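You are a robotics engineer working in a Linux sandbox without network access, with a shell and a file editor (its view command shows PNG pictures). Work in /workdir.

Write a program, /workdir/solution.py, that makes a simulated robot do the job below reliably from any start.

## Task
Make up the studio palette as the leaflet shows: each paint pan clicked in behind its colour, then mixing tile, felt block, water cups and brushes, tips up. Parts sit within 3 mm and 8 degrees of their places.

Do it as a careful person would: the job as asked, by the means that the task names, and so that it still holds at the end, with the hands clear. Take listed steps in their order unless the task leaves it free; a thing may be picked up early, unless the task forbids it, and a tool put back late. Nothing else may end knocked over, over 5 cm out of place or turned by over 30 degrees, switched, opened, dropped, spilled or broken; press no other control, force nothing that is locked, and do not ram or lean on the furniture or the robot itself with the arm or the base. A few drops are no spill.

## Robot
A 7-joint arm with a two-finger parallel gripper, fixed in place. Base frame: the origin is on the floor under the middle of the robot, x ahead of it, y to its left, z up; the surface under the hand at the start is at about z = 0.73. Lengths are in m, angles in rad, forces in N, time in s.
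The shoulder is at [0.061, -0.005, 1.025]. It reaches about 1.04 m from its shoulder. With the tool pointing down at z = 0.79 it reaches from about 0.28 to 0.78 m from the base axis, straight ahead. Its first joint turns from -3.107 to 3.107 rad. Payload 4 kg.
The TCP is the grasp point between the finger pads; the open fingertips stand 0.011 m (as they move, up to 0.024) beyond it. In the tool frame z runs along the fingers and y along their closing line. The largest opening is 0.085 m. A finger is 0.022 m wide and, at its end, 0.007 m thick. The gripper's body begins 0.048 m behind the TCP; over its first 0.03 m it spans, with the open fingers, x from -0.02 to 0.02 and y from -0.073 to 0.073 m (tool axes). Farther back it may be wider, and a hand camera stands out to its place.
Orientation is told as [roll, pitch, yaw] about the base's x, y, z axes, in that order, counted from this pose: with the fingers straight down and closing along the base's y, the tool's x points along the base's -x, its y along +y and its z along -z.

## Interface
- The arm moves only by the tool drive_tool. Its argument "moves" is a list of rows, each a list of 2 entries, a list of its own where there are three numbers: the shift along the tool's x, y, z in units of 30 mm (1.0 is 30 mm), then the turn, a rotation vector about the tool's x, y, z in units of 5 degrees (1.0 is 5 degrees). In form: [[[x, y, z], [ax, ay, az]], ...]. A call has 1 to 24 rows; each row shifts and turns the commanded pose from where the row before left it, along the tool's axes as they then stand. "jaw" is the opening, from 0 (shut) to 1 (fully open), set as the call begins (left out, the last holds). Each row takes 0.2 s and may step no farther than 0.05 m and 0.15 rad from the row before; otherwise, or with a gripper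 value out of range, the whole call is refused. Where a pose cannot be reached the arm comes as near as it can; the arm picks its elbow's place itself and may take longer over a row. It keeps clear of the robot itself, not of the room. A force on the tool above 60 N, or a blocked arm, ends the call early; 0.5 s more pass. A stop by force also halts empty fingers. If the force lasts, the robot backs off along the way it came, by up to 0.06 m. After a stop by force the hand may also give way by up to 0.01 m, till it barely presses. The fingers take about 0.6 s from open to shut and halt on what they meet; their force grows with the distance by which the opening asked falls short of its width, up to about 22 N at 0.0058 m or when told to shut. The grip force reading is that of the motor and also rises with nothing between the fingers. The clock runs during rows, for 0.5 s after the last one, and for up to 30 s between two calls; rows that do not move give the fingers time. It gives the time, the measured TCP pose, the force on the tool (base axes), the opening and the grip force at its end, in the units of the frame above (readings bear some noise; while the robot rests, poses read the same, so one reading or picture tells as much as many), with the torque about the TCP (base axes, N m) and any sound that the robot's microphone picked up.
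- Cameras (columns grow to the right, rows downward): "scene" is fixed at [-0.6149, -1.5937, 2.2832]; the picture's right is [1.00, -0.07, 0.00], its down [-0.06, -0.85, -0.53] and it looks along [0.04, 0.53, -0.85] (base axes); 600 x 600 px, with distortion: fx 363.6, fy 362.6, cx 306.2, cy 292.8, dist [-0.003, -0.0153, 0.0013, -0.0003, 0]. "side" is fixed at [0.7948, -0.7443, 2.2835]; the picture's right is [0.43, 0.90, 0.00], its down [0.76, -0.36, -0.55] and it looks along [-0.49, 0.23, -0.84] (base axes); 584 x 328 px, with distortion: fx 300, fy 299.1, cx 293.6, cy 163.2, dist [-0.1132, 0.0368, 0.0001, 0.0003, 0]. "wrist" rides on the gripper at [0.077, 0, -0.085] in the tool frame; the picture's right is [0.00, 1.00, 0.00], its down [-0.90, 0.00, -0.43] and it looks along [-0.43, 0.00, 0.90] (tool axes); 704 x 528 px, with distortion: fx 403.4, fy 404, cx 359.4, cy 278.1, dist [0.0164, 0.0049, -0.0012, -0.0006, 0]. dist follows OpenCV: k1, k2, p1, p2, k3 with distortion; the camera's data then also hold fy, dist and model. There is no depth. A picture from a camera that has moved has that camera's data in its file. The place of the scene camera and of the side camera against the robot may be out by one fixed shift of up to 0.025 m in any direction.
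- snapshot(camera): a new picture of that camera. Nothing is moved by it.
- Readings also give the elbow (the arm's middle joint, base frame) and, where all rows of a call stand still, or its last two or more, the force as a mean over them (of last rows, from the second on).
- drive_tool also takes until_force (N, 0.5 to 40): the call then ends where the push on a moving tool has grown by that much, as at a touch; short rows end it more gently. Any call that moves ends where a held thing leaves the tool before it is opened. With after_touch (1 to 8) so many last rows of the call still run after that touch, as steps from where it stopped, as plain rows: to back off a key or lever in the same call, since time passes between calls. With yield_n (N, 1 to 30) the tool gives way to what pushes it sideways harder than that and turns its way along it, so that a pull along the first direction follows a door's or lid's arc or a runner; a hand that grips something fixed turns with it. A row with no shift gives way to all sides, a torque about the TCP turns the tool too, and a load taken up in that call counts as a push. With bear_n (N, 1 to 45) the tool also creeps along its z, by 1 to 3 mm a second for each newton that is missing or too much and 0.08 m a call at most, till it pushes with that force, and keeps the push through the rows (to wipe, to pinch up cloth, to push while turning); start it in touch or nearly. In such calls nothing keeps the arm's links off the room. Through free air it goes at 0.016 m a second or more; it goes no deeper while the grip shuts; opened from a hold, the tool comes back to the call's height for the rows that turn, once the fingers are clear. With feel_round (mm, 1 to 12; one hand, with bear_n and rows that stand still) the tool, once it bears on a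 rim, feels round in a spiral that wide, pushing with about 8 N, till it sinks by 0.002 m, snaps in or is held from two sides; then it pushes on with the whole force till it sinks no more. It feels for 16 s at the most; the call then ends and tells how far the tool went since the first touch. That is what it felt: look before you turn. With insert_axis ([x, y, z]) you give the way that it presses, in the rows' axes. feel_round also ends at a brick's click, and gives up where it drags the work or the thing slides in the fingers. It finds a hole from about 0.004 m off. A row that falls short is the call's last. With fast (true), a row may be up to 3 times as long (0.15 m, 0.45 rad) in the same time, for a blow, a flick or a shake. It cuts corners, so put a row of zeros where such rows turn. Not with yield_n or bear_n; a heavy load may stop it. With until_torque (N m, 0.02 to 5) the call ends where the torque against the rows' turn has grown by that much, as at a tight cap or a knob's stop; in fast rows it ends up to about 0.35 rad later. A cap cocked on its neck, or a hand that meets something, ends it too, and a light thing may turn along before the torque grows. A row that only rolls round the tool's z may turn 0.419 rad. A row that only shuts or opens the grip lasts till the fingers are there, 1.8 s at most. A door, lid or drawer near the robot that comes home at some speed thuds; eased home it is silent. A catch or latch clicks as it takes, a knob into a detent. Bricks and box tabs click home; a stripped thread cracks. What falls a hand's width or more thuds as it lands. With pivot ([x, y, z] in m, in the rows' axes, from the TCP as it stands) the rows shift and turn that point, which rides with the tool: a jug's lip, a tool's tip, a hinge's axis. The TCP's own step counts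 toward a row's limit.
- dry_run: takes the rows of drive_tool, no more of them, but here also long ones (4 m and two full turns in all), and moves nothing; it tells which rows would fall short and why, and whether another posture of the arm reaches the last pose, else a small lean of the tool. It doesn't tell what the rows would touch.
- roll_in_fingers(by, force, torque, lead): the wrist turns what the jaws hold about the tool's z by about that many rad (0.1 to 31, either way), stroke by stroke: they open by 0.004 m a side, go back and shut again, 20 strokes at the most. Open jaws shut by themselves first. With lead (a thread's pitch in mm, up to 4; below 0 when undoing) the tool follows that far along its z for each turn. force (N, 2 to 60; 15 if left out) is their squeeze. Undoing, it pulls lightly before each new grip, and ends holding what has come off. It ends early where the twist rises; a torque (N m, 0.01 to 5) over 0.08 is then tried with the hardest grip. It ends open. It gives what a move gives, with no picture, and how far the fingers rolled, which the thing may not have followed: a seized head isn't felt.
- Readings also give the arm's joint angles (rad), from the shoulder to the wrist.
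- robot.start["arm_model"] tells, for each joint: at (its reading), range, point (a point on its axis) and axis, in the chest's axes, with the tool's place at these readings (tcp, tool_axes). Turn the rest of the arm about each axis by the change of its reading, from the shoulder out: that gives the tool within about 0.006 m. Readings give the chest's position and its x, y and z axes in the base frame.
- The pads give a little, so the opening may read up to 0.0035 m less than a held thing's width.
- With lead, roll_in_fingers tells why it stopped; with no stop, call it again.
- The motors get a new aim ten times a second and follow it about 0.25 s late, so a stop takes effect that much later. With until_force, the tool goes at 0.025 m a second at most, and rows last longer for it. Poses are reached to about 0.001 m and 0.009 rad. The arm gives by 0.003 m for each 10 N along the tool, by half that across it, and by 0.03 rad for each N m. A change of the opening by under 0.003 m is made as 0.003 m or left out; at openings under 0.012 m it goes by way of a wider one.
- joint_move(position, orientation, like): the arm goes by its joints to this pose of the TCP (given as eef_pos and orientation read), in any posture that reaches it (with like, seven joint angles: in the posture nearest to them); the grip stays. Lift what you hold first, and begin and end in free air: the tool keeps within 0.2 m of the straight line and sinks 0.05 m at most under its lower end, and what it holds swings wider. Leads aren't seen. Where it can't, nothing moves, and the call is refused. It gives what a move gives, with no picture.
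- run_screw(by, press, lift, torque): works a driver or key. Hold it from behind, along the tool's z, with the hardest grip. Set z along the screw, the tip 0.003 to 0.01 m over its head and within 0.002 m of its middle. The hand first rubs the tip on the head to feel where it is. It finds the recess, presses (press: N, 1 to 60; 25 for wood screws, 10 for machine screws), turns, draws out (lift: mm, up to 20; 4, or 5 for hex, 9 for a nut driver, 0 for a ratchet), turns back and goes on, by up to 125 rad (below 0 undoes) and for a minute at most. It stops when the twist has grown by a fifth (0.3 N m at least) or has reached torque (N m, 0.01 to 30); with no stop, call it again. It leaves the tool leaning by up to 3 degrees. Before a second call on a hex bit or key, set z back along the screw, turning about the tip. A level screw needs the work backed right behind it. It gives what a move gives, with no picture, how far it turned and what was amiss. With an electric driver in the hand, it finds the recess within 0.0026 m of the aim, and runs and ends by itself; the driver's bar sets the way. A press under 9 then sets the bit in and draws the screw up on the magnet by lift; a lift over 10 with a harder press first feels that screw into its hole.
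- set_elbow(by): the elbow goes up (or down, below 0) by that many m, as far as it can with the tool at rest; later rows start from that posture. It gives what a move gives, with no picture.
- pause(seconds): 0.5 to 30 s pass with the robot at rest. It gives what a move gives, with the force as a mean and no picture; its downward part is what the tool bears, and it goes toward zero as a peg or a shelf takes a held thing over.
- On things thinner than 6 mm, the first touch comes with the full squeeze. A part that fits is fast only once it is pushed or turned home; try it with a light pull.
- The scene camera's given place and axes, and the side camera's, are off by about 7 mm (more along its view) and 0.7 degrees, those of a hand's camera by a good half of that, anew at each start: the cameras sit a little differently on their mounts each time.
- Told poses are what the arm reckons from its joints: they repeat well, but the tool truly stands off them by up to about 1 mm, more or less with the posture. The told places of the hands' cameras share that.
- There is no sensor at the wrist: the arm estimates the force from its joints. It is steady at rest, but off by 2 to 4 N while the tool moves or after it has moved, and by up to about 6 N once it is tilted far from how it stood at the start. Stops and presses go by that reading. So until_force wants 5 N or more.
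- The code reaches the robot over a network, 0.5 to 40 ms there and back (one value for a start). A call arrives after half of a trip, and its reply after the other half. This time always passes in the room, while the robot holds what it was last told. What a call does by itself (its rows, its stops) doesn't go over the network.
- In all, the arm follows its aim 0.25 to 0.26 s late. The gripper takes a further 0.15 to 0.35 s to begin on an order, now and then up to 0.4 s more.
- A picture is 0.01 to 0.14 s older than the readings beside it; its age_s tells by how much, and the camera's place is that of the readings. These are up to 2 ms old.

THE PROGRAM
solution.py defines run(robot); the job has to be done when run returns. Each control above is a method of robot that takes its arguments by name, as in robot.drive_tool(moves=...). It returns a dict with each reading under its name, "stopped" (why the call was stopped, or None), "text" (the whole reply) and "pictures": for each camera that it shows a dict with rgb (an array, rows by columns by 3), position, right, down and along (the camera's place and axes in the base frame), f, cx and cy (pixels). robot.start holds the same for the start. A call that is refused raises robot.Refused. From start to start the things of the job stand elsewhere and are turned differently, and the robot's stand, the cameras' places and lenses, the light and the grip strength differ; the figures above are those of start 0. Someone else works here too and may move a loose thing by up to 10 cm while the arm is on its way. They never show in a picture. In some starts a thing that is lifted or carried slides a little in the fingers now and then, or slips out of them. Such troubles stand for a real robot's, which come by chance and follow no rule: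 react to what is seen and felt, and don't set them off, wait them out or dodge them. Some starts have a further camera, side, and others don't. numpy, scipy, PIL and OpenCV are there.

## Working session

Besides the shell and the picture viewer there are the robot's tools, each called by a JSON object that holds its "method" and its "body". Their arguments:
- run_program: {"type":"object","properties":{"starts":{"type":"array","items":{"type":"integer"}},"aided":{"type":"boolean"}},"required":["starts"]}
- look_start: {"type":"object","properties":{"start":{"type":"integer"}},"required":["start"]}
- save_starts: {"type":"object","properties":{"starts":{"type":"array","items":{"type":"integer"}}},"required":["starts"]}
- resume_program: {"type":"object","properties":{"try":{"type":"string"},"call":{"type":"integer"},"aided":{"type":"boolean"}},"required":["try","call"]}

Start 0 reads:
time_s: 0.0
eef_pos: [0.5257, 0.2499, 0.9996]
orientation: [0.002, 0.0, 0.0]
ft_force: [0.0, 0.0, 0.0]
moment: [0.0, 0.0, 0.0]
grip_width: 0.0852
gripper_force: 0.2
joint angles: [0.237, 0.604, -0.464, 1.234, 0.262, 1.361, 2.457]
elbow: [0.2912, 0.05, 1.3731]
chest position: [0.0, 0.0, 1.0248]
chest axes: [[1.0, 0.0004, 0.0], [-0.0004, 1.0, 0.0], [0.0, 0.0, 1.0]]
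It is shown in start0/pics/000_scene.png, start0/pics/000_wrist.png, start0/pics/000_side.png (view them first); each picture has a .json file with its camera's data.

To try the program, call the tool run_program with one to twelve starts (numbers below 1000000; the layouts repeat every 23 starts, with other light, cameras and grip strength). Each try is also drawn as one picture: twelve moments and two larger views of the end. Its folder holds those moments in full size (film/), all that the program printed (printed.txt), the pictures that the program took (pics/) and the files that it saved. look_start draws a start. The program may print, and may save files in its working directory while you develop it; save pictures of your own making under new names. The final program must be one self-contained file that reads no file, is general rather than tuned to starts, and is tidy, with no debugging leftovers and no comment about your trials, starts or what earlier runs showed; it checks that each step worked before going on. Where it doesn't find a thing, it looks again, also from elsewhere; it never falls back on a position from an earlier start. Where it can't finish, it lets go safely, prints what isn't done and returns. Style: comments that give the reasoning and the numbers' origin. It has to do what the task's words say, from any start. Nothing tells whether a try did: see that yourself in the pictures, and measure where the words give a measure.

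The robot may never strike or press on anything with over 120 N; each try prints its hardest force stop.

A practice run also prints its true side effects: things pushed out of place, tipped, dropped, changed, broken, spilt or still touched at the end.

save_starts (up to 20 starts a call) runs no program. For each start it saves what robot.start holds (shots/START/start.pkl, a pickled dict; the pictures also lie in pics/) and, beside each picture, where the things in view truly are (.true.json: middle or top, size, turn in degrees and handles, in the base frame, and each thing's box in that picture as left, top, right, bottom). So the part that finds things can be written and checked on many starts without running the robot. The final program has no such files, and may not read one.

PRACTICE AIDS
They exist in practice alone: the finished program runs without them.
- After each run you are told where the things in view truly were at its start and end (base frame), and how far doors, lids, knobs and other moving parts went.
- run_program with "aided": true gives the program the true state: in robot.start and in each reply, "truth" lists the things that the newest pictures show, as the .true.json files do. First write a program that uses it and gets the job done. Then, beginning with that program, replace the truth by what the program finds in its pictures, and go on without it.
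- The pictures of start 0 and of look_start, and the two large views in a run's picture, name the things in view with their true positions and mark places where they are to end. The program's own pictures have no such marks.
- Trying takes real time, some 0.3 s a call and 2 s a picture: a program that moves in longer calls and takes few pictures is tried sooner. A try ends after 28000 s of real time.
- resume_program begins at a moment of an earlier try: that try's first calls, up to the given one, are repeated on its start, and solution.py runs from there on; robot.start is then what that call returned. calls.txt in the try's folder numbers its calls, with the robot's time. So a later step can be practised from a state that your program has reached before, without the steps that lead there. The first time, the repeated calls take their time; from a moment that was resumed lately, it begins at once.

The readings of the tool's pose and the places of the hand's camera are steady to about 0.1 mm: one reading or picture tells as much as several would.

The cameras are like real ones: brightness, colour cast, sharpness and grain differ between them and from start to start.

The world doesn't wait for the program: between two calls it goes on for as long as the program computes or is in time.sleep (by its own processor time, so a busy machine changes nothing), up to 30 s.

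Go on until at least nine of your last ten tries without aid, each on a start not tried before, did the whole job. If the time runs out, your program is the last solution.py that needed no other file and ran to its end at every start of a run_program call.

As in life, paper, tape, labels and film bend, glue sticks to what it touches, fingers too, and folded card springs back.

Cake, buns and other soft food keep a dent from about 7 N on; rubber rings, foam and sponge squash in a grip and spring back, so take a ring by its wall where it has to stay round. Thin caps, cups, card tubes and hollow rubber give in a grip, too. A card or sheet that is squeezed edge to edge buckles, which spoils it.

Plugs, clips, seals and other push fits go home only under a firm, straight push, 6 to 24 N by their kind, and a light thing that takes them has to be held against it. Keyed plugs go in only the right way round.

```bash
cd /workdir; ls -laR . | head -50; for f in start0/pics/*.json; do echo $f; cat $f; echo; done; nproc; free -g; python3 -c "import numpy, scipy, cv2, PIL; print(numpy.__version__, scipy.__version__, cv2.__version__, PIL.__version__)"
```

```text
.:
total 16
drwxr-xr-x  4 agent agent 4096 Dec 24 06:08 .
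drwxr-xr-x 22 root  root  4096 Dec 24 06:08 ..
drwxr-xr-x  2 agent agent 4096 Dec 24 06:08 pics
drwxr-xr-x  3 agent agent 4096 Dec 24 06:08 start0

./pics:
total 8
drwxr-xr-x 2 agent agent 4096 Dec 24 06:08 .
drwxr-xr-x 4 agent agent 4096 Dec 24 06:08 ..

./start0:
total 12
drwxr-xr-x 3 agent agent 4096 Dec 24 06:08 .
drwxr-xr-x 4 agent agent 4096 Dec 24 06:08 ..
drwxr-xr-x 2 agent agent 4096 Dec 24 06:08 pics

./start0/pics:
total 1376
drwxr-xr-x 2 agent agent   4096 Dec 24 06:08 .
drwxr-xr-x 3 agent agent   4096 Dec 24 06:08 ..
-rw-r--r-- 1 agent agent    277 Jan  1  1970 000_scene.json
-rw-r--r-- 1 agent agent 506898 Jan  1  1970 000_scene.png
-rw-r--r-- 1 agent agent    275 Jan  1  1970 000_side.json
-rw-r--r-- 1 agent agent 341534 Jan  1  1970 000_side.png
-rw-r--r-- 1 agent agent    273 Jan  1  1970 000_wrist.json
-rw-r--r-- 1 agent agent 534547 Jan  1  1970 000_wrist.png
start0/pics/000_scene.json
{"position": [-0.6149, -1.5937, 2.2832], "right": [0.9978, -0.066, 0.0], "down": [-0.0559, -0.8451, -0.5316], "along": [0.0351, 0.5305, -0.847], "f": 363.6, "cx": 306.2, "cy": 292.8, "fy": 362.6, "dist": [-0.003, -0.0153, 0.0013, -0.0003, 0], "model": "radial", "age_s": 0.119}
start0/pics/000_side.json
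{"position": [0.7948, -0.7443, 2.2835], "right": [0.428, 0.9038, 0.0], "down": [0.7571, -0.3585, -0.5461], "along": [-0.4936, 0.2337, -0.8377], "f": 300.0, "cx": 293.6, "cy": 163.2, "fy": 299.1, "dist": [-0.1132, 0.0368, 0.0001, 0.0003, 0], "model": "radial", "age_s": 0.102}
start0/pics/000_wrist.json
{"position": [0.4493, 0.2496, 1.0843], "right": [-0.0033, 1.0, 0.0019], "down": [0.9023, 0.0021, 0.4311], "along": [0.431, 0.0031, -0.9023], "f": 403.4, "cx": 359.4, "cy": 278.1, "fy": 404.0, "dist": [0.0164, 0.0049, -0.0012, -0.0006, 0], "model": "radial", "age_s": 0.105}
2
               total        used        free      shared  buff/cache   available
Mem:               3           0           3           0           0           3
Swap:              0           0           0
2.3.5 1.16.1 4.12.0 12.3.0
```

View /workdir/start0/pics/000_scene.png

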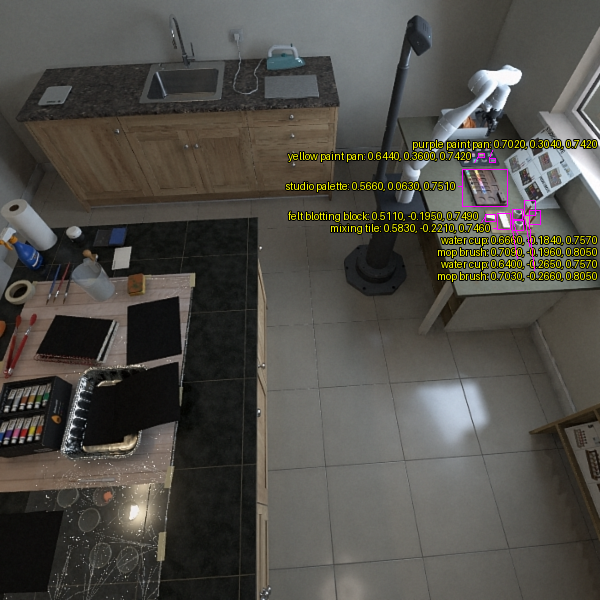

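View /workdir/start0/pics/000_wrist.png

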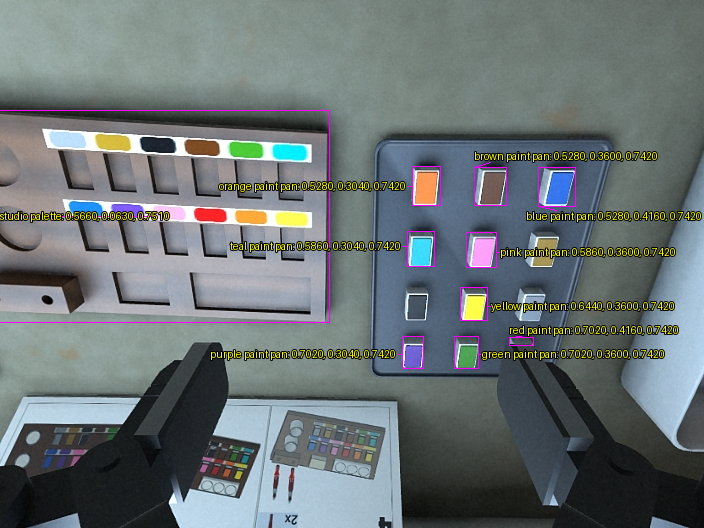

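View /workdir/start0/pics/000_side.png

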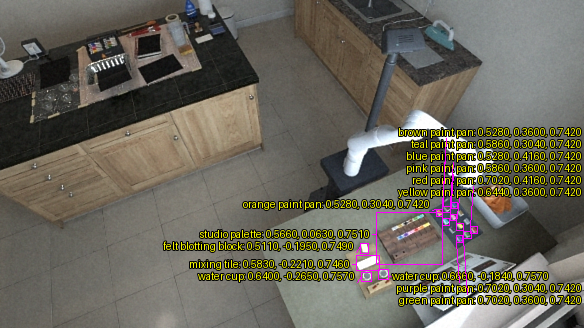

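{"method": "save_starts", "body": {"starts": [0,1,2,3,4,5,6,7,8,9,10,11]}}

```text
shots/0: start.pkl, pics/000_scene.true.json, pics/000_wrist.true.json, pics/000_side.true.json
shots/1: start.pkl, pics/000_scene.true.json, pics/000_wrist.true.json, pics/000_side.true.json
shots/2: start.pkl, pics/000_scene.true.json, pics/000_wrist.true.json, pics/000_side.true.json
shots/3: start.pkl, pics/000_scene.true.json, pics/000_wrist.true.json, pics/000_side.true.json
shots/4: start.pkl, pics/000_scene.true.json, pics/000_wrist.true.json, pics/000_side.true.json
shots/5: start.pkl, pics/000_scene.true.json, pics/000_wrist.true.json, pics/000_side.true.json
shots/6: start.pkl, pics/000_scene.true.json, pics/000_wrist.true.json, pics/000_side.true.json
shots/7: start.pkl, pics/000_scene.true.json, pics/000_wrist.true.json, pics/000_side.true.json
shots/8: start.pkl, pics/000_scene.true.json, pics/000_wrist.true.json, pics/000_side.true.json
shots/9: start.pkl, pics/000_scene.true.json, pics/000_wrist.true.json, pics/000_side.true.json
shots/10: start.pkl, pics/000_scene.true.json, pics/000_wrist.true.json, pics/000_side.true.json
shots/11: start.pkl, pics/000_scene.true.json, pics/000_wrist.true.json, pics/000_side.true.json
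```

```bash
cd /workdir; ls -R shots/0; cat shots/0/pics/000_scene.true.json; echo; cat shots/0/pics/000_wrist.true.json; echo; python3 -c "
import pickle
d=pickle.load(open('shots/0/start.pkl','rb'))
for k,v in d.items():
    if k=='pictures':
        for c,p in v.items(): print(c,{a:(b if a!='rgb' else b.shape) for a,b in p.items()})
    else: print(k,':',v)
"
```

```text
shots/0:
pics
start.pkl

shots/0/pics:
000_scene.json
000_scene.png
000_scene.true.json
000_side.json
000_side.png
000_side.true.json
000_wrist.json
000_wrist.png
000_wrist.true.json
{"time_s": 0.0, "things": [{"name": "studio palette", "centre": [0.566, 0.063, 0.751], "size": [0.31, 0.176, 0.042], "yaw": -93.0, "tilt": 0, "foot_top_z": [0.73, 0.772], "box": [462, 169, 507, 206]}, {"name": "water cup", "centre": [0.666, -0.184, 0.757], "size": [0.04, 0.04, 0.038], "yaw": -23.0, "tilt": 0, "foot_top_z": [0.738, 0.776], "box": [512, 209, 522, 219]}, {"name": "mop brush", "centre": [0.709, -0.196, 0.805], "size": [0.012, 0.012, 0.135], "yaw": -95.0, "tilt": 0, "foot_top_z": [0.738, 0.873], "box": [524, 200, 535, 215]}, {"name": "water cup", "centre": [0.64, -0.265, 0.757], "size": [0.04, 0.04, 0.038], "yaw": -95.0, "tilt": 0, "foot_top_z": [0.738, 0.776], "box": [512, 220, 523, 230]}, {"name": "mop brush", "centre": [0.703, -0.266, 0.805], "size": [0.012, 0.012, 0.135], "yaw": -95.0, "tilt": 0, "foot_top_z": [0.738, 0.873], "box": [529, 210, 540, 224]}, {"name": "mixing tile", "centre": [0.583, -0.221, 0.746], "size": [0.11, 0.038, 0.016], "yaw": -95.0, "tilt": 0, "foot_top_z": [0.738, 0.754], "box": [497, 213, 510, 229]}, {"name": "felt blotting block", "centre": [0.511, -0.195, 0.749], "size": [0.046, 0.032, 0.022], "yaw": -20.0, "tilt": 0, "foot_top_z": [0.738, 0.76], "box": [485, 214, 495, 221]}, {"name":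 "yellow paint pan", "centre": [0.644, 0.36, 0.742], "size": [0.02, 0.03, 0.016], "yaw": -90.0, "tilt": 0, "foot_top_z": [0.734, 0.75], "box": [478, 153, 484, 157]}, {"name": "orange paint pan", "centre": [0.528, 0.304, 0.742], "size": [0.02, 0.03, 0.016], "yaw": -90.0, "tilt": 0, "foot_top_z": [0.734, 0.75]}, {"name": "red paint pan", "centre": [0.702, 0.416, 0.742], "size": [0.02, 0.03, 0.016], "yaw": -90.0, "tilt": 0, "foot_top_z": [0.734, 0.75]}, {"name": "pink paint pan", "centre": [0.586, 0.36, 0.742], "size": [0.02, 0.03, 0.016], "yaw": -90.0, "tilt": 0, "foot_top_z": [0.734, 0.75]}, {"name": "purple paint pan", "centre": [0.702, 0.304, 0.742], "size": [0.02, 0.03, 0.016], "yaw": -90.0, "tilt": 0, "foot_top_z": [0.734, 0.75], "box": [489, 158, 495, 162]}, {"name": "blue paint pan", "centre": [0.528, 0.416, 0.742], "size": [0.02, 0.03, 0.016], "yaw": -90.0, "tilt": 0, "foot_top_z": [0.734, 0.75]}, {"name": "teal paint pan", "centre": [0.586, 0.304, 0.742], "size": [0.02, 0.03, 0.016], "yaw": -90.0, "tilt": 0, "foot_top_z": [0.734, 0.75]}, {"name": "green paint pan", "centre": [0.702, 0.36, 0.742], "size": [0.02, 0.03, 0.016], "yaw": -90.0, "tilt": 0, "foot_top_z": [0.734, 0.75]}, {"name": "brown paint pan", "centre": [0.528, 0.36, 0.742], "size": [0.02, 0.03, 0.016], "yaw": -90.0, "tilt": 0, "foot_top_z": [0.734, 0.75]}]}
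{"time_s": 0.0, "things": [{"name": "studio palette", "centre": [0.566, 0.063, 0.751], "size": [0.31, 0.176, 0.042], "yaw": -93.0, "tilt": 0, "foot_top_z": [0.73, 0.772], "box": [-20, 110, 329, 322]}, {"name": "water cup", "centre": [0.666, -0.184, 0.757], "size": [0.04, 0.04, 0.038], "yaw": -23.0, "tilt": 0, "foot_top_z": [0.738, 0.776]}, {"name": "mop brush", "centre": [0.709, -0.196, 0.805], "size": [0.012, 0.012, 0.135], "yaw": -95.0, "tilt": 0, "foot_top_z": [0.738, 0.873]}, {"name": "water cup", "centre": [0.64, -0.265, 0.757], "size": [0.04, 0.04, 0.038], "yaw": -95.0, "tilt": 0, "foot_top_z": [0.738, 0.776]}, {"name": "mop brush", "centre": [0.703, -0.266, 0.805], "size": [0.012, 0.012, 0.135], "yaw": -95.0, "tilt": 0, "foot_top_z": [0.738, 0.873]}, {"name": "mixing tile", "centre": [0.583, -0.221, 0.746], "size": [0.11, 0.038, 0.016], "yaw": -95.0, "tilt": 0, "foot_top_z": [0.738, 0.754]}, {"name": "felt blotting block", "centre": [0.511, -0.195, 0.749], "size": [0.046, 0.032, 0.022], "yaw": -20.0, "tilt": 0, "foot_top_z": [0.738, 0.76]}, {"name": "yellow paint pan", "centre": [0.644, 0.36, 0.742], "size": [0.02, 0.03, 0.016], "yaw": -90.0, "tilt": 0, "foot_top_z": [0.734, 0.75], "box": [460, 287, 487, 320]}, {"name": "orange paint pan", "centre": [0.528, 0.304, 0.742], "size": [0.02, 0.03, 0.016], "yaw": -90.0, "tilt": 0, "foot_top_z": [0.734, 0.75], "box": [412, 166, 440, 205]}, {"name": "red paint pan", "centre": [0.702, 0.416, 0.742], "size": [0.02, 0.03, 0.016], "yaw": -90.0, "tilt": 0, "foot_top_z": [0.734, 0.75], "box": [509, 337, 533, 345]}, {"name": "pink paint pan", "centre": [0.586, 0.36, 0.742], "size": [0.02, 0.03, 0.016], "yaw": -90.0, "tilt": 0, "foot_top_z": [0.734, 0.75], "box": [466, 232, 496, 267]}, {"name": "purple paint pan", "centre": [0.702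, 0.304, 0.742], "size": [0.02, 0.03, 0.016], "yaw": -90.0, "tilt": 0, "foot_top_z": [0.734, 0.75], "box": [402, 336, 423, 368]}, {"name": "blue paint pan", "centre": [0.528, 0.416, 0.742], "size": [0.02, 0.03, 0.016], "yaw": -90.0, "tilt": 0, "foot_top_z": [0.734, 0.75], "box": [538, 167, 575, 206]}, {"name": "teal paint pan", "centre": [0.586, 0.304, 0.742], "size": [0.02, 0.03, 0.016], "yaw": -90.0, "tilt": 0, "foot_top_z": [0.734, 0.75], "box": [407, 231, 434, 266]}, {"name": "green paint pan", "centre": [0.702, 0.36, 0.742], "size": [0.02, 0.03, 0.016], "yaw": -90.0, "tilt": 0, "foot_top_z": [0.734, 0.75], "box": [454, 336, 478, 368]}, {"name": "brown paint pan", "centre": [0.528, 0.36, 0.742], "size": [0.02, 0.03, 0.016], "yaw": -90.0, "tilt": 0, "foot_top_z": [0.734, 0.75], "box": [474, 167, 506, 205]}]}
stopped : None
text : time_s: 0.0
eef_pos: [0.5257, 0.2499, 0.9996]
orientation: [0.002, 0.0, 0.0]
ft_force: [0.0, 0.0, 0.0]
moment: [0.0, 0.0, 0.0]
grip_width: 0.0852
gripper_force: 0.2
joint angles: [0.237, 0.604, -0.464, 1.234, 0.262, 1.361, 2.457]
elbow: [0.2912, 0.05, 1.3731]
chest position: [0.0, 0.0, 1.0248]
chest axes: [[1.0, 0.0004, 0.0], [-0.0004, 1.0, 0.0], [0.0, 0.0, 1.0]]
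time_s : 0.0
eef_pos : [0.5257, 0.2499, 0.9996]
orientation : [0.002, 0.0, 0.0]
ft_force : [0.0, 0.0, 0.0]
moment : [0.0, 0.0, 0.0]
grip_width : 0.0852
gripper_force : 0.2
joint angles : [0.237, 0.604, -0.464, 1.234, 0.262, 1.361, 2.457]
elbow : [0.2912, 0.05, 1.3731]
chest position : [0.0, 0.0, 1.0248]
chest axes : [[1.0, 0.0004, 0.0], [-0.0004, 1.0, 0.0], [0.0, 0.0, 1.0]]
scene {'position': array([-0.6149, -1.5937,  2.2832]), 'right': array([ 0.9978, -0.066 ,  0.    ]), 'down': array([-0.0559, -0.8451, -0.5316]), 'along': array([ 0.0351,  0.5305, -0.847 ]), 'f': 363.6, 'cx': 306.2, 'cy': 292.8, 'fy': 362.6, 'dist': array([-0.003 , -0.0153,  0.0013, -0.0003,  0.    ]), 'model': 'radial', 'age_s': 0.119, 'rgb': (600, 600, 3)}
wrist {'position': array([0.4493, 0.2496, 1.0843]), 'right': array([-0.0033,  1.    ,  0.0019]), 'down': array([0.9023, 0.0021, 0.4311]), 'along': array([ 0.431 ,  0.0031, -0.9023]), 'f': 403.4, 'cx': 359.4, 'cy': 278.1, 'fy': 404.0, 'dist': array([ 0.0164,  0.0049, -0.0012, -0.0006,  0.    ]), 'model': 'radial', 'age_s': 0.105, 'rgb': (528, 704, 3)}
side {'position': array([ 0.7948, -0.7443,  2.2835]), 'right': array([0.428 , 0.9038, 0.    ]), 'down': array([ 0.7571, -0.3585, -0.5461]), 'along': array([-0.4936,  0.2337, -0.8377]), 'f': 300.0, 'cx': 293.6, 'cy': 163.2, 'fy': 299.1, 'dist': array([-1.132e-01,  3.680e-02,  1.000e-04,  3.000e-04,  0.000e+00]), 'model': 'radial', 'age_s': 0.102, 'rgb': (328, 584, 3)}
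arm_model : {'at': [0.23736, 0.60388, -0.46408, 1.23412, 0.2618, 1.36101, 2.45777], 'range': [[-3.05433, 3.05433], [-2.19911, 2.19911], [-3.05433, 3.05433], [0.03491, 2.53073], [-3.05433, 3.05433], [-2.04204, 2.04204], [-3.05433, 3.05433]], 'point': [[0.06, 0.0, -0.1284], [0.0613, -0.0052, 0.0], [0.1789, 0.0167, 0.1732], [0.2914, 0.0497, 0.348], [0.4458, 0.1836, 0.3064], [0.526, 0.2492, 0.2844], [0.5259, 0.2495, 0.1169]], 'axis': [[0.0, 0.0, 1.0], [-0.2351, 0.972, 0.0], [-0.552, -0.1335, -0.8231], [-0.5683, 0.7826, 0.2542], [-0.7583, -0.618, 0.2074], [-0.6316, 0.7753, 0.001], [-0.0001, -0.0013, 1.0]], 'slides': [False, False, False, False, False, False, False], 'tcp': [0.5259, 0.2497, -0.0251], 'tool_axes': [[-1.0, 0.0001, -0.0001], [0.0001, 1.0, 0.0013], [0.0001, 0.0013, -1.0]]}
```

```bash
cd /workdir; mkdir -p v; cat > mont.py <<'E'
import sys, cv2, numpy as np
def mont(files, out, cols=3, scale=1.0):
    ims=[cv2.imread(f) if isinstance(f,str) else f for f in files]
    h=max(i.shape[0] for i in ims); w=max(i.shape[1] for i in ims)
    rows=(len(ims)+cols-1)//cols
    M=np.zeros((rows*h,cols*w,3),np.uint8)
    for k,i in enumerate(ims):
        M[k//cols*h:k//cols*h+i.shape[0],k%cols*w:k%cols*w+i.shape[1]]=i
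    if scale!=1: M=cv2.resize(M,None,fx=scale,fy=scale,interpolation=cv2.INTER_AREA if scale<1 else cv2.INTER_CUBIC)
    cv2.imwrite(out,M)
if __name__=='__main__':
    mont(sys.argv[4:],sys.argv[1],int(sys.argv[2]),float(sys.argv[3]))
E
python3 mont.py v/a.png 3 0.9 shots/{0,1,2,3,4,5}/pics/000_wrist.png; python3 mont.py v/b.png 3 0.9 shots/{6,7,8,9,10,11}/pics/000_wrist.png
python3 - <<'E'
import json,pickle
for s in range(12):
    d=pickle.load(open(f'shots/{s}/start.pkl','rb'))
    print(s,d['eef_pos'],d['orientation'],d['chest position'], d['pictures']['wrist']['rgb'].shape, d['pictures']['wrist']['f'])
    T={}
    for c in ['scene','wrist','side']:
        for i,t in enumerate(json.load(open(f'shots/{s}/pics/000_{c}.true.json'))['things']):
            T[(t['name'],tuple(t['centre']))]=t
    for t in T.values():
        if 'pan' in t['name']: continue
        print('   ',t['name'],t['centre'],t['size'],t['yaw'],t['foot_top_z'])
    print('   ',[(t['name'].split()[0],t['centre'][:2],t['yaw']) for t in T.values() if 'pan' in t['name']][:4], sum('pan' in t['name'] for t in T.values()))
E
```

```text
0 [0.5257, 0.2499, 0.9996] [0.002, 0.0, 0.0] [0.0, 0.0, 1.0248] (528, 704, 3) 403.4
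    studio palette [0.566, 0.063, 0.751] [0.31, 0.176, 0.042] -93.0 [0.73, 0.772]
    water cup [0.666, -0.184, 0.757] [0.04, 0.04, 0.038] -23.0 [0.738, 0.776]
    mop brush [0.709, -0.196, 0.805] [0.012, 0.012, 0.135] -95.0 [0.738, 0.873]
    water cup [0.64, -0.265, 0.757] [0.04, 0.04, 0.038] -95.0 [0.738, 0.776]
    mop brush [0.703, -0.266, 0.805] [0.012, 0.012, 0.135] -95.0 [0.738, 0.873]
    mixing tile [0.583, -0.221, 0.746] [0.11, 0.038, 0.016] -95.0 [0.738, 0.754]
    felt blotting block [0.511, -0.195, 0.749] [0.046, 0.032, 0.022] -20.0 [0.738, 0.76]
    [('yellow', [0.644, 0.36], -90.0), ('orange', [0.528, 0.304], -90.0), ('red', [0.702, 0.416], -90.0), ('pink', [0.586, 0.36], -90.0)] 9
1 [0.5051, -0.002, 0.993] [0.0, 0.0, 0.0] [0.0, -0.0, 1.0248] (528, 704, 3) 403.4
    studio palette [0.564, 0.071, 0.751] [0.31, 0.176, 0.042] -87.0 [0.73, 0.772]
    water cup [0.602, -0.162, 0.757] [0.04, 0.04, 0.038] -86.0 [0.738, 0.776]
    water cup [0.608, -0.242, 0.757] [0.04, 0.04, 0.038] -86.0 [0.738, 0.776]
    mop brush [0.67, -0.232, 0.805] [0.012, 0.012, 0.135] -86.0 [0.738, 0.873]
    mixing tile [0.544, -0.206, 0.746] [0.11, 0.038, 0.016] -86.0 [0.738, 0.754]
    felt blotting block [0.473, -0.23, 0.749] [0.046, 0.032, 0.022] -133.0 [0.738, 0.76]
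    [('yellow', [0.644, 0.36], -90.0), ('orange', [0.528, 0.304], -90.0), ('red', [0.702, 0.416], -90.0), ('pink', [0.586, 0.36], -90.0)] 10
2 [0.4745, -0.2657, 1.0559] [0.0, 0.0, 0.003] [-0.0, -0.0001, 1.0249] (528, 704, 3) 403.4
    studio palette [0.54, 0.071, 0.751] [0.31, 0.176, 0.042] -88.0 [0.73, 0.772]
    water cup [0.629, -0.168, 0.757] [0.04, 0.04, 0.038] -87.0 [0.738, 0.776]
    mop brush [0.692, -0.17, 0.805] [0.012, 0.012, 0.135] -87.0 [0.738, 0.873]
    water cup [0.632, -0.248, 0.757] [0.04, 0.04, 0.038] -87.0 [0.738, 0.776]
    mop brush [0.695, -0.24, 0.805] [0.012, 0.012, 0.135] -87.0 [0.738, 0.873]
    mixing tile [0.57, -0.211, 0.746] [0.11, 0.038, 0.016] -87.0 [0.738, 0.754]
    felt blotting block [0.511, -0.214, 0.749] [0.046, 0.032, 0.022] -87.0 [0.738, 0.76]
    [('yellow', [0.644, 0.36], -90.0), ('orange', [0.528, 0.304], -90.0), ('red', [0.702, 0.416], -90.0), ('pink', [0.586, 0.36], -90.0)] 9
3 [0.4259, 0.2031, 1.0562] [0.0, 0.0, 0.002] [0.0001, -0.0001, 1.0248] (528, 704, 3) 403.4
    studio palette [0.542, 0.074, 0.751] [0.31, 0.176, 0.042] -85.0 [0.73, 0.772]
    water cup [0.618, -0.171, 0.757] [0.04, 0.04, 0.038] -78.0 [0.738, 0.776]
    mop brush [0.681, -0.164, 0.805] [0.012, 0.012, 0.135] -78.0 [0.738, 0.873]
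    water cup [0.648, -0.249, 0.757] [0.04, 0.04, 0.038] -51.0 [0.738, 0.776]
    mop brush [0.695, -0.232, 0.805] [0.012, 0.012, 0.135] -78.0 [0.738, 0.873]
    mixing tile [0.567, -0.223, 0.746] [0.11, 0.038, 0.016] -78.0 [0.738, 0.754]
    felt blotting block [0.509, -0.235, 0.749] [0.046, 0.032, 0.022] -78.0 [0.738, 0.76]
    [('yellow', [0.644, 0.36], -90.0), ('orange', [0.528, 0.304], -90.0), ('red', [0.702, 0.416], -90.0), ('pink', [0.586, 0.36], -90.0)] 9
4 [0.5207, -0.1556, 1.0142] [0.0, 0.0, 0.0] [0.0001, -0.0001, 1.0249] (528, 704, 3) 403.4
    studio palette [0.543, -0.034, 0.751] [0.31, 0.176, 0.042] -91.0 [0.73, 0.772]
    water cup [0.649, -0.282, 0.757] [0.04, 0.04, 0.038] -97.0 [0.738, 0.776]
    mop brush [0.711, -0.295, 0.805] [0.012, 0.012, 0.135] -97.0 [0.738, 0.873]
    water cup [0.639, -0.362, 0.757] [0.04, 0.04, 0.038] -97.0 [0.738, 0.776]
    mop brush [0.702, -0.364, 0.805] [0.012, 0.012, 0.135] -97.0 [0.738, 0.873]
    mixing tile [0.583, -0.314, 0.746] [0.11, 0.038, 0.016] -97.0 [0.738, 0.754]
    felt blotting block [0.509, -0.312, 0.749] [0.046, 0.032, 0.022] 180.0 [0.738, 0.76]
    [('yellow', [0.644, 0.26], -90.0), ('orange', [0.528, 0.204], -90.0), ('red', [0.702, 0.316], -90.0), ('pink', [0.586, 0.26], -90.0)] 9
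5 [0.4371, 0.1429, 1.0198] [0.0, 0.0, 0.0] [0.0001, 0.0, 1.0248] (528, 704, 3) 403.4
    studio palette [0.565, 0.057, 0.751] [0.31, 0.176, 0.042] -86.0 [0.73, 0.772]
    water cup [0.652, -0.168, 0.757] [0.04, 0.04, 0.038] -123.0 [0.738, 0.776]
    mop brush [0.703, -0.17, 0.805] [0.012, 0.012, 0.135] -90.0 [0.738, 0.873]
    water cup [0.64, -0.245, 0.757] [0.04, 0.04, 0.038] -90.0 [0.738, 0.776]
    mop brush [0.703, -0.24, 0.805] [0.012, 0.012, 0.135] -90.0 [0.738, 0.873]
    mixing tile [0.579, -0.205, 0.746] [0.11, 0.038, 0.016] -90.0 [0.738, 0.754]
    felt blotting block [0.52, -0.205, 0.749] [0.046, 0.032, 0.022] -90.0 [0.738, 0.76]
    [('yellow', [0.644, 0.36], -90.0), ('orange', [0.528, 0.304], -90.0), ('red', [0.702, 0.416], -90.0), ('pink', [0.586, 0.36], -90.0)] 9
6 [0.2785, 0.3884, 1.0044] [0.002, 0.0, -0.002] [0.0, -0.0002, 1.0247] (528, 704, 3) 403.4
    studio palette [0.551, 0.066, 0.751] [0.31, 0.176, 0.042] -91.0 [0.73, 0.772]
    water cup [0.643, -0.169, 0.757] [0.04, 0.04, 0.038] -93.0 [0.738, 0.776]
    mop brush [0.706, -0.178, 0.805] [0.012, 0.012, 0.135] -93.0 [0.738, 0.873]
    water cup [0.639, -0.249, 0.757] [0.04, 0.04, 0.038] -93.0 [0.738, 0.776]
    mop brush [0.702, -0.248, 0.805] [0.012, 0.012, 0.135] -93.0 [0.738, 0.873]
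    mixing tile [0.58, -0.206, 0.746] [0.11, 0.038, 0.016] -93.0 [0.738, 0.754]
    felt blotting block [0.504, -0.2, 0.749] [0.046, 0.032, 0.022] 23.0 [0.738, 0.76]
    [('yellow', [0.644, 0.36], -90.0), ('orange', [0.528, 0.304], -90.0), ('red', [0.702, 0.416], -90.0), ('pink', [0.586, 0.36], -90.0)] 9
7 [0.4728, -0.1961, 1.0339] [0.0, 0.0, 0.0] [0.0, 0.0, 1.0246] (528, 704, 3) 403.4
    studio palette [0.547, 0.069, 0.751] [0.31, 0.176, 0.042] -88.0 [0.73, 0.772]
    water cup [0.613, -0.173, 0.757] [0.04, 0.04, 0.038] -76.0 [0.738, 0.776]
    mop brush [0.676, -0.162, 0.805] [0.012, 0.012, 0.135] -76.0 [0.738, 0.873]
    water cup [0.646, -0.247, 0.757] [0.04, 0.04, 0.038] -111.0 [0.738, 0.776]
    mop brush [0.693, -0.23, 0.805] [0.012, 0.012, 0.135] -76.0 [0.738, 0.873]
    mixing tile [0.564, -0.227, 0.746] [0.11, 0.038, 0.016] -76.0 [0.738, 0.754]
    felt blotting block [0.492, -0.243, 0.749] [0.046, 0.032, 0.022] -156.0 [0.738, 0.76]
    [('yellow', [0.644, 0.36], -90.0), ('orange', [0.528, 0.304], -90.0), ('red', [0.702, 0.416], -90.0), ('pink', [0.586, 0.36], -90.0)] 9
8 [0.5343, -0.099, 0.9776] [0.0, 0.0, 0.002] [-0.0, -0.0001, 1.0246] (528, 704, 3) 403.4
    studio palette [0.555, 0.065, 0.751] [0.31, 0.176, 0.042] -99.0 [0.73, 0.772]
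    water cup [0.64, -0.165, 0.757] [0.04, 0.04, 0.038] -90.0 [0.738, 0.776]
    mop brush [0.703, -0.17, 0.805] [0.012, 0.012, 0.135] -90.0 [0.738, 0.873]
    water cup [0.64, -0.245, 0.757] [0.04, 0.04, 0.038] -90.0 [0.738, 0.776]
    mixing tile [0.579, -0.205, 0.746] [0.11, 0.038, 0.016] -90.0 [0.738, 0.754]
    felt blotting block [0.52, -0.205, 0.749] [0.046, 0.032, 0.022] -90.0 [0.738, 0.76]
    [('yellow', [0.644, 0.36], -90.0), ('orange', [0.528, 0.304], -90.0), ('red', [0.702, 0.416], -90.0), ('pink', [0.586, 0.36], -90.0)] 10
9 [0.4501, -0.0973, 1.074] [0.0, -0.002, 0.002] [-0.0, 0.0, 1.0248] (528, 704, 3) 403.4
    studio palette [0.567, 0.069, 0.751] [0.31, 0.176, 0.042] -98.0 [0.73, 0.772]
    water cup [0.613, -0.169, 0.757] [0.04, 0.04, 0.038] -83.0 [0.738, 0.776]
    mop brush [0.677, -0.167, 0.805] [0.012, 0.012, 0.135] -83.0 [0.738, 0.873]
    water cup [0.623, -0.249, 0.757] [0.04, 0.04, 0.038] -83.0 [0.738, 0.776]
    mop brush [0.685, -0.237, 0.805] [0.012, 0.012, 0.135] -83.0 [0.738, 0.873]
    mixing tile [0.557, -0.216, 0.746] [0.11, 0.038, 0.016] -83.0 [0.738, 0.754]
    felt blotting block [0.499, -0.223, 0.749] [0.046, 0.032, 0.022] -83.0 [0.738, 0.76]
    [('yellow', [0.644, 0.36], -90.0), ('orange', [0.528, 0.304], -90.0), ('red', [0.702, 0.416], -90.0), ('pink', [0.586, 0.36], -90.0)] 9
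10 [0.4726, -0.23, 1.0449] [-0.002, 0.0, 0.002] [-0.0, -0.0001, 1.0247] (528, 704, 3) 403.4
    studio palette [0.567, 0.07, 0.751] [0.31, 0.176, 0.042] -90.0 [0.73, 0.772]
    water cup [0.592, -0.168, 0.757] [0.04, 0.04, 0.038] -80.0 [0.738, 0.776]
    mop brush [0.655, -0.162, 0.805] [0.012, 0.012, 0.135] -80.0 [0.738, 0.873]
    water cup [0.607, -0.247, 0.757] [0.04, 0.04, 0.038] -80.0 [0.738, 0.776]
    mop brush [0.668, -0.231, 0.805] [0.012, 0.012, 0.135] -80.0 [0.738, 0.873]
    mixing tile [0.54, -0.218, 0.746] [0.11, 0.038, 0.016] -80.0 [0.738, 0.754]
    felt blotting block [0.482, -0.229, 0.749] [0.046, 0.032, 0.022] -80.0 [0.738, 0.76]
    [('yellow', [0.644, 0.36], -90.0), ('orange', [0.528, 0.304], -90.0), ('red', [0.702, 0.416], -90.0), ('pink', [0.586, 0.36], -90.0)] 9
11 [0.4177, -0.1923, 1.0727] [0.0, 0.0, 0.0] [-0.0001, -0.0001, 1.0247] (528, 704, 3) 403.4
    studio palette [0.551, -0.044, 0.751] [0.31, 0.176, 0.042] -87.0 [0.73, 0.772]
    water cup [0.647, -0.286, 0.757] [0.04, 0.04, 0.038] -93.0 [0.738, 0.776]
    mop brush [0.709, -0.295, 0.805] [0.012, 0.012, 0.135] -93.0 [0.738, 0.873]
    water cup [0.652, -0.349, 0.757] [0.04, 0.04, 0.038] 104.0 [0.738, 0.776]
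    mop brush [0.705, -0.365, 0.805] [0.012, 0.012, 0.135] -93.0 [0.738, 0.873]
    mixing tile [0.583, -0.323, 0.746] [0.11, 0.038, 0.016] -93.0 [0.738, 0.754]
    felt blotting block [0.524, -0.319, 0.749] [0.046, 0.032, 0.022] -93.0 [0.738, 0.76]
    [('yellow', [0.644, 0.26], -90.0), ('orange', [0.528, 0.204], -90.0), ('red', [0.702, 0.316], -90.0), ('pink', [0.586, 0.26], -90.0)] 9
```

View /workdir/v/a.png

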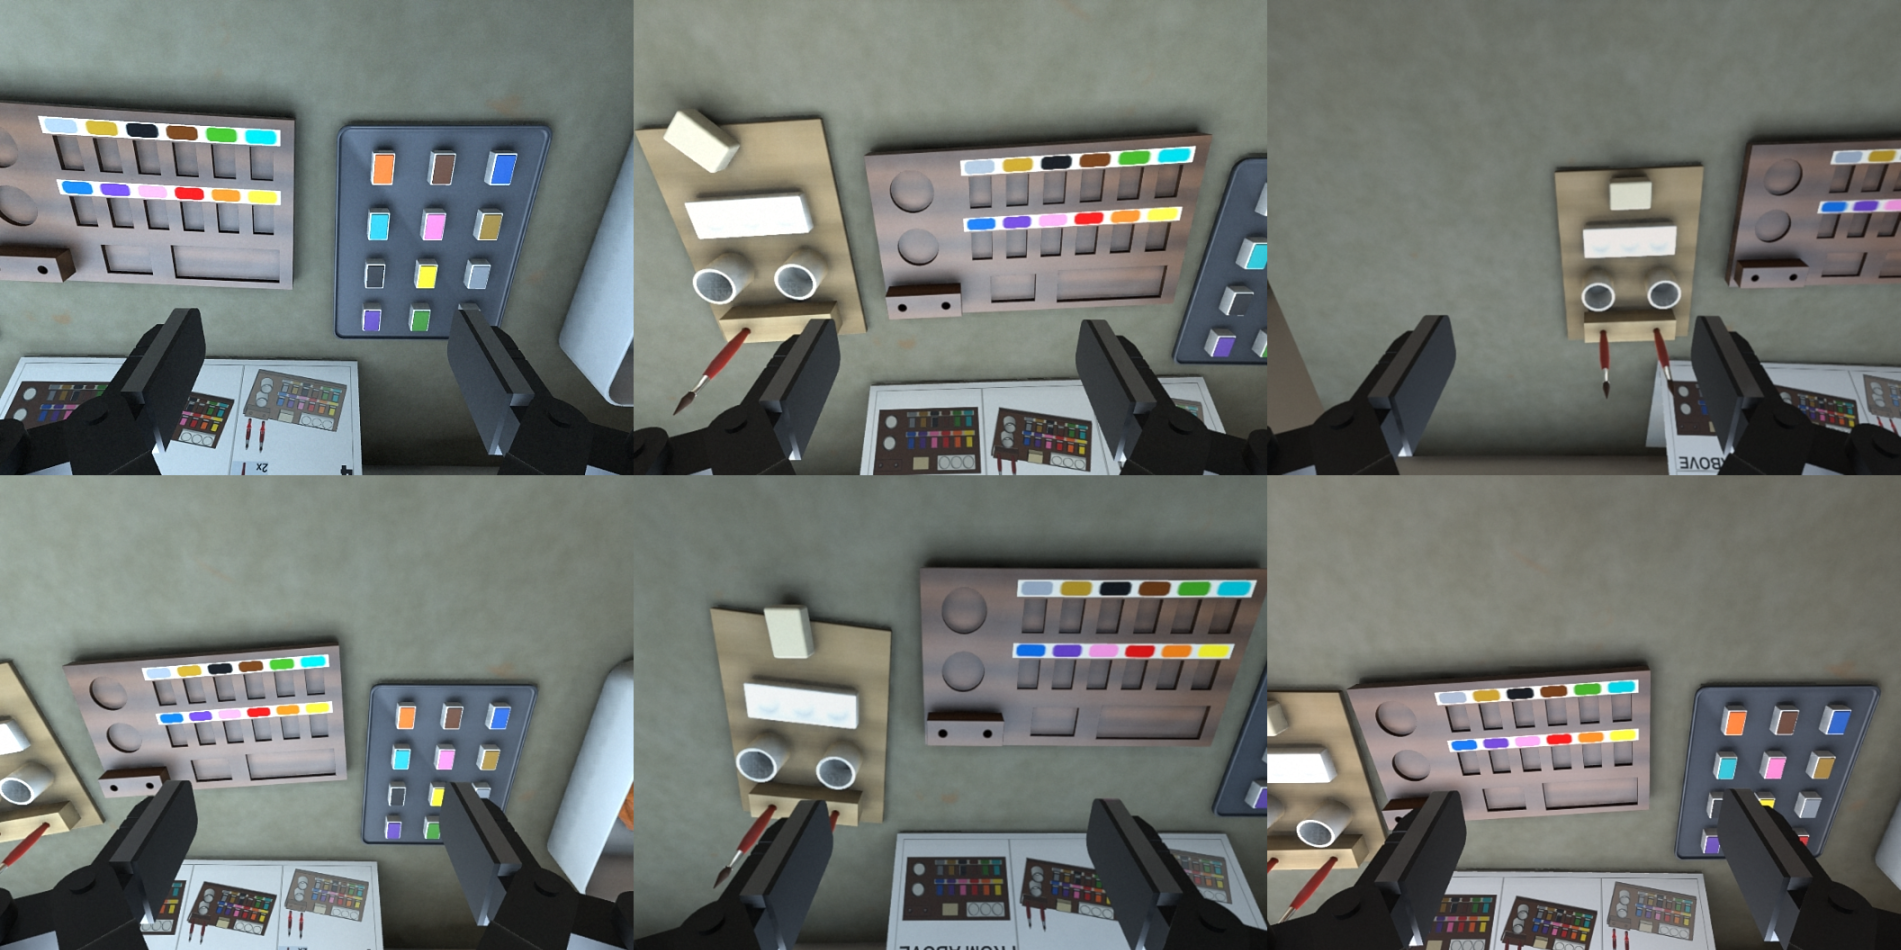

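View /workdir/v/b.png

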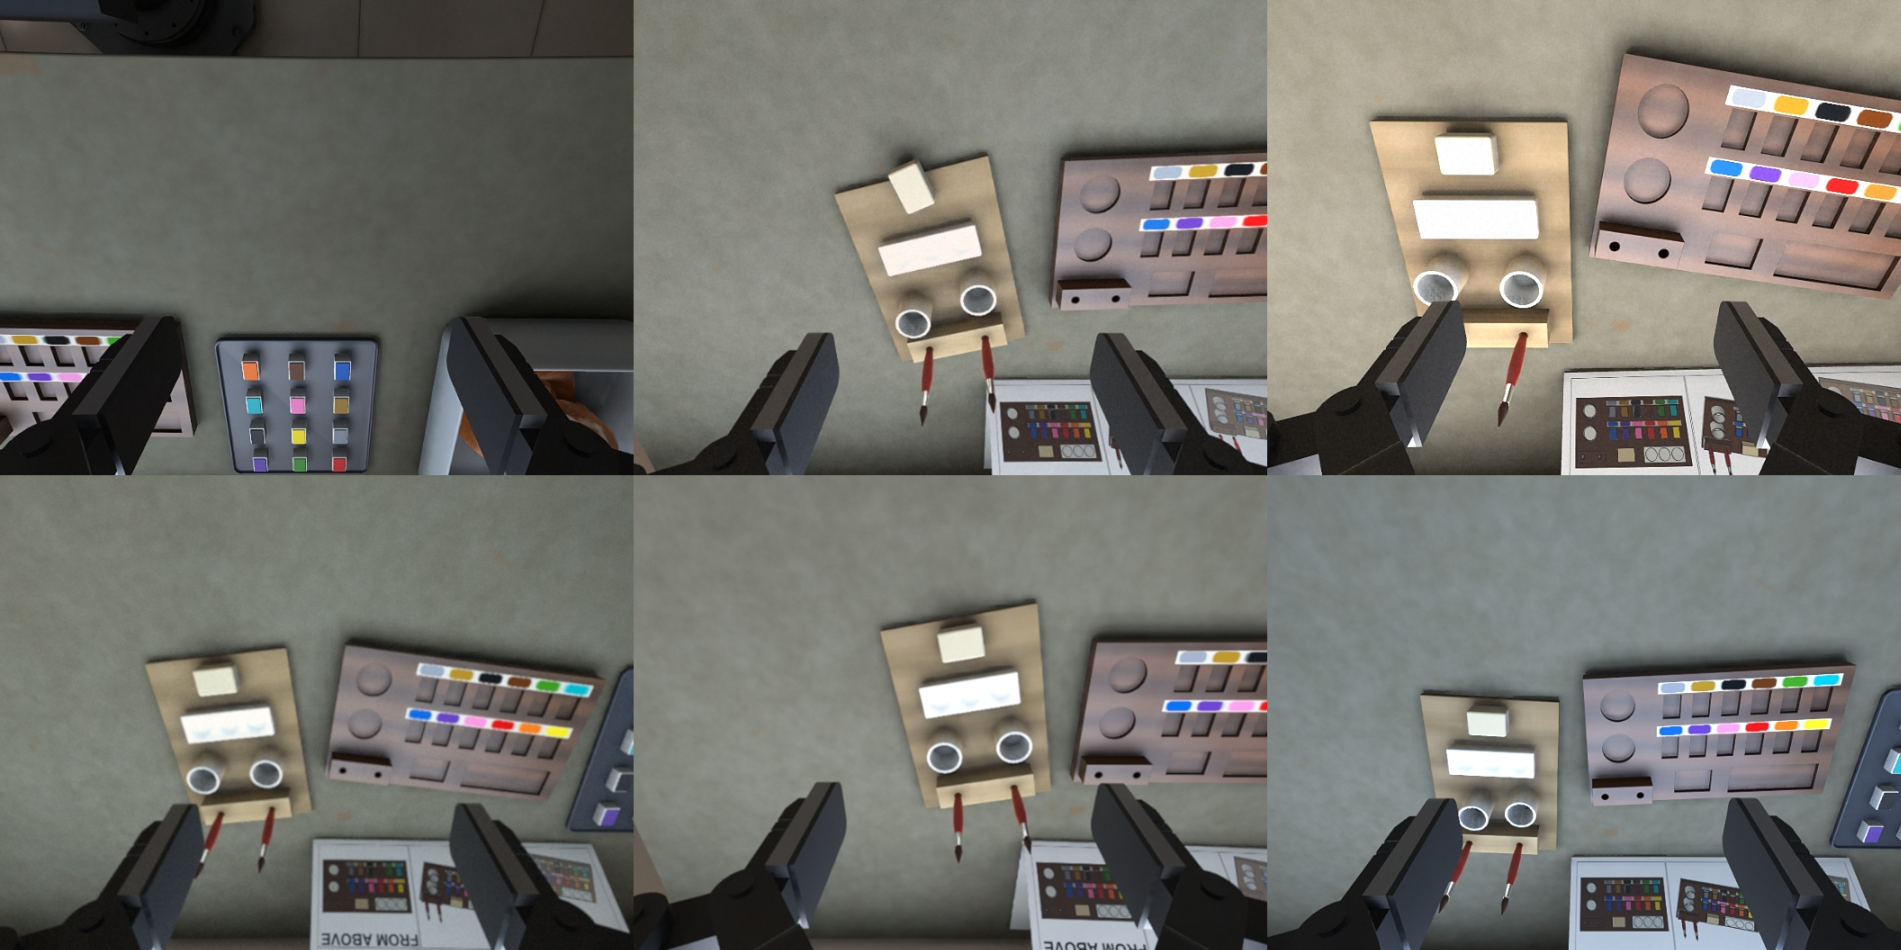

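{"method": "save_starts", "body": {"starts": [12,13,14,15,16,17,18,19,20,21,22]}}

```text
shots/12: start.pkl, pics/000_scene.true.json, pics/000_wrist.true.json, pics/000_side.true.json
shots/13: start.pkl, pics/000_scene.true.json, pics/000_wrist.true.json, pics/000_side.true.json
shots/14: start.pkl, pics/000_scene.true.json, pics/000_wrist.true.json, pics/000_side.true.json
shots/15: start.pkl, pics/000_scene.true.json, pics/000_wrist.true.json, pics/000_side.true.json
shots/16: start.pkl, pics/000_scene.true.json, pics/000_wrist.true.json, pics/000_side.true.json
shots/17: start.pkl, pics/000_scene.true.json, pics/000_wrist.true.json, pics/000_side.true.json
shots/18: start.pkl, pics/000_scene.true.json, pics/000_wrist.true.json, pics/000_side.true.json
shots/19: start.pkl, pics/000_scene.true.json, pics/000_wrist.true.json, pics/000_side.true.json
shots/20: start.pkl, pics/000_scene.true.json, pics/000_wrist.true.json, pics/000_side.true.json
shots/21: start.pkl, pics/000_scene.true.json, pics/000_wrist.true.json, pics/000_side.true.json
shots/22: start.pkl, pics/000_scene.true.json, pics/000_wrist.true.json, pics/000_side.true.json
```

{"method": "look_start", "body": {"start": 1}}

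```text
time_s: 0.0
eef_pos: [0.5051, -0.002, 0.993]
orientation: [0.0, 0.0, 0.0]
ft_force: [0.0, 0.0, 0.0]
moment: [0.0, 0.0, 0.0]
grip_width: 0.0851
gripper_force: 0.1
joint angles: [-0.62, 0.552, -0.979, 1.55, 0.469, 1.293, 2.721]
elbow: [0.231, -0.1321, 1.386]
chest position: [0.0, -0.0, 1.0248]
chest axes: [[1.0, 0.0004, 0.0], [-0.0004, 1.0, 0.0], [0.0, 0.0, 1.0]]
pictures: runs/003_start1/pics/000_scene.png, runs/003_start1/pics/000_wrist.png, runs/003_start1/pics/000_side.png
```

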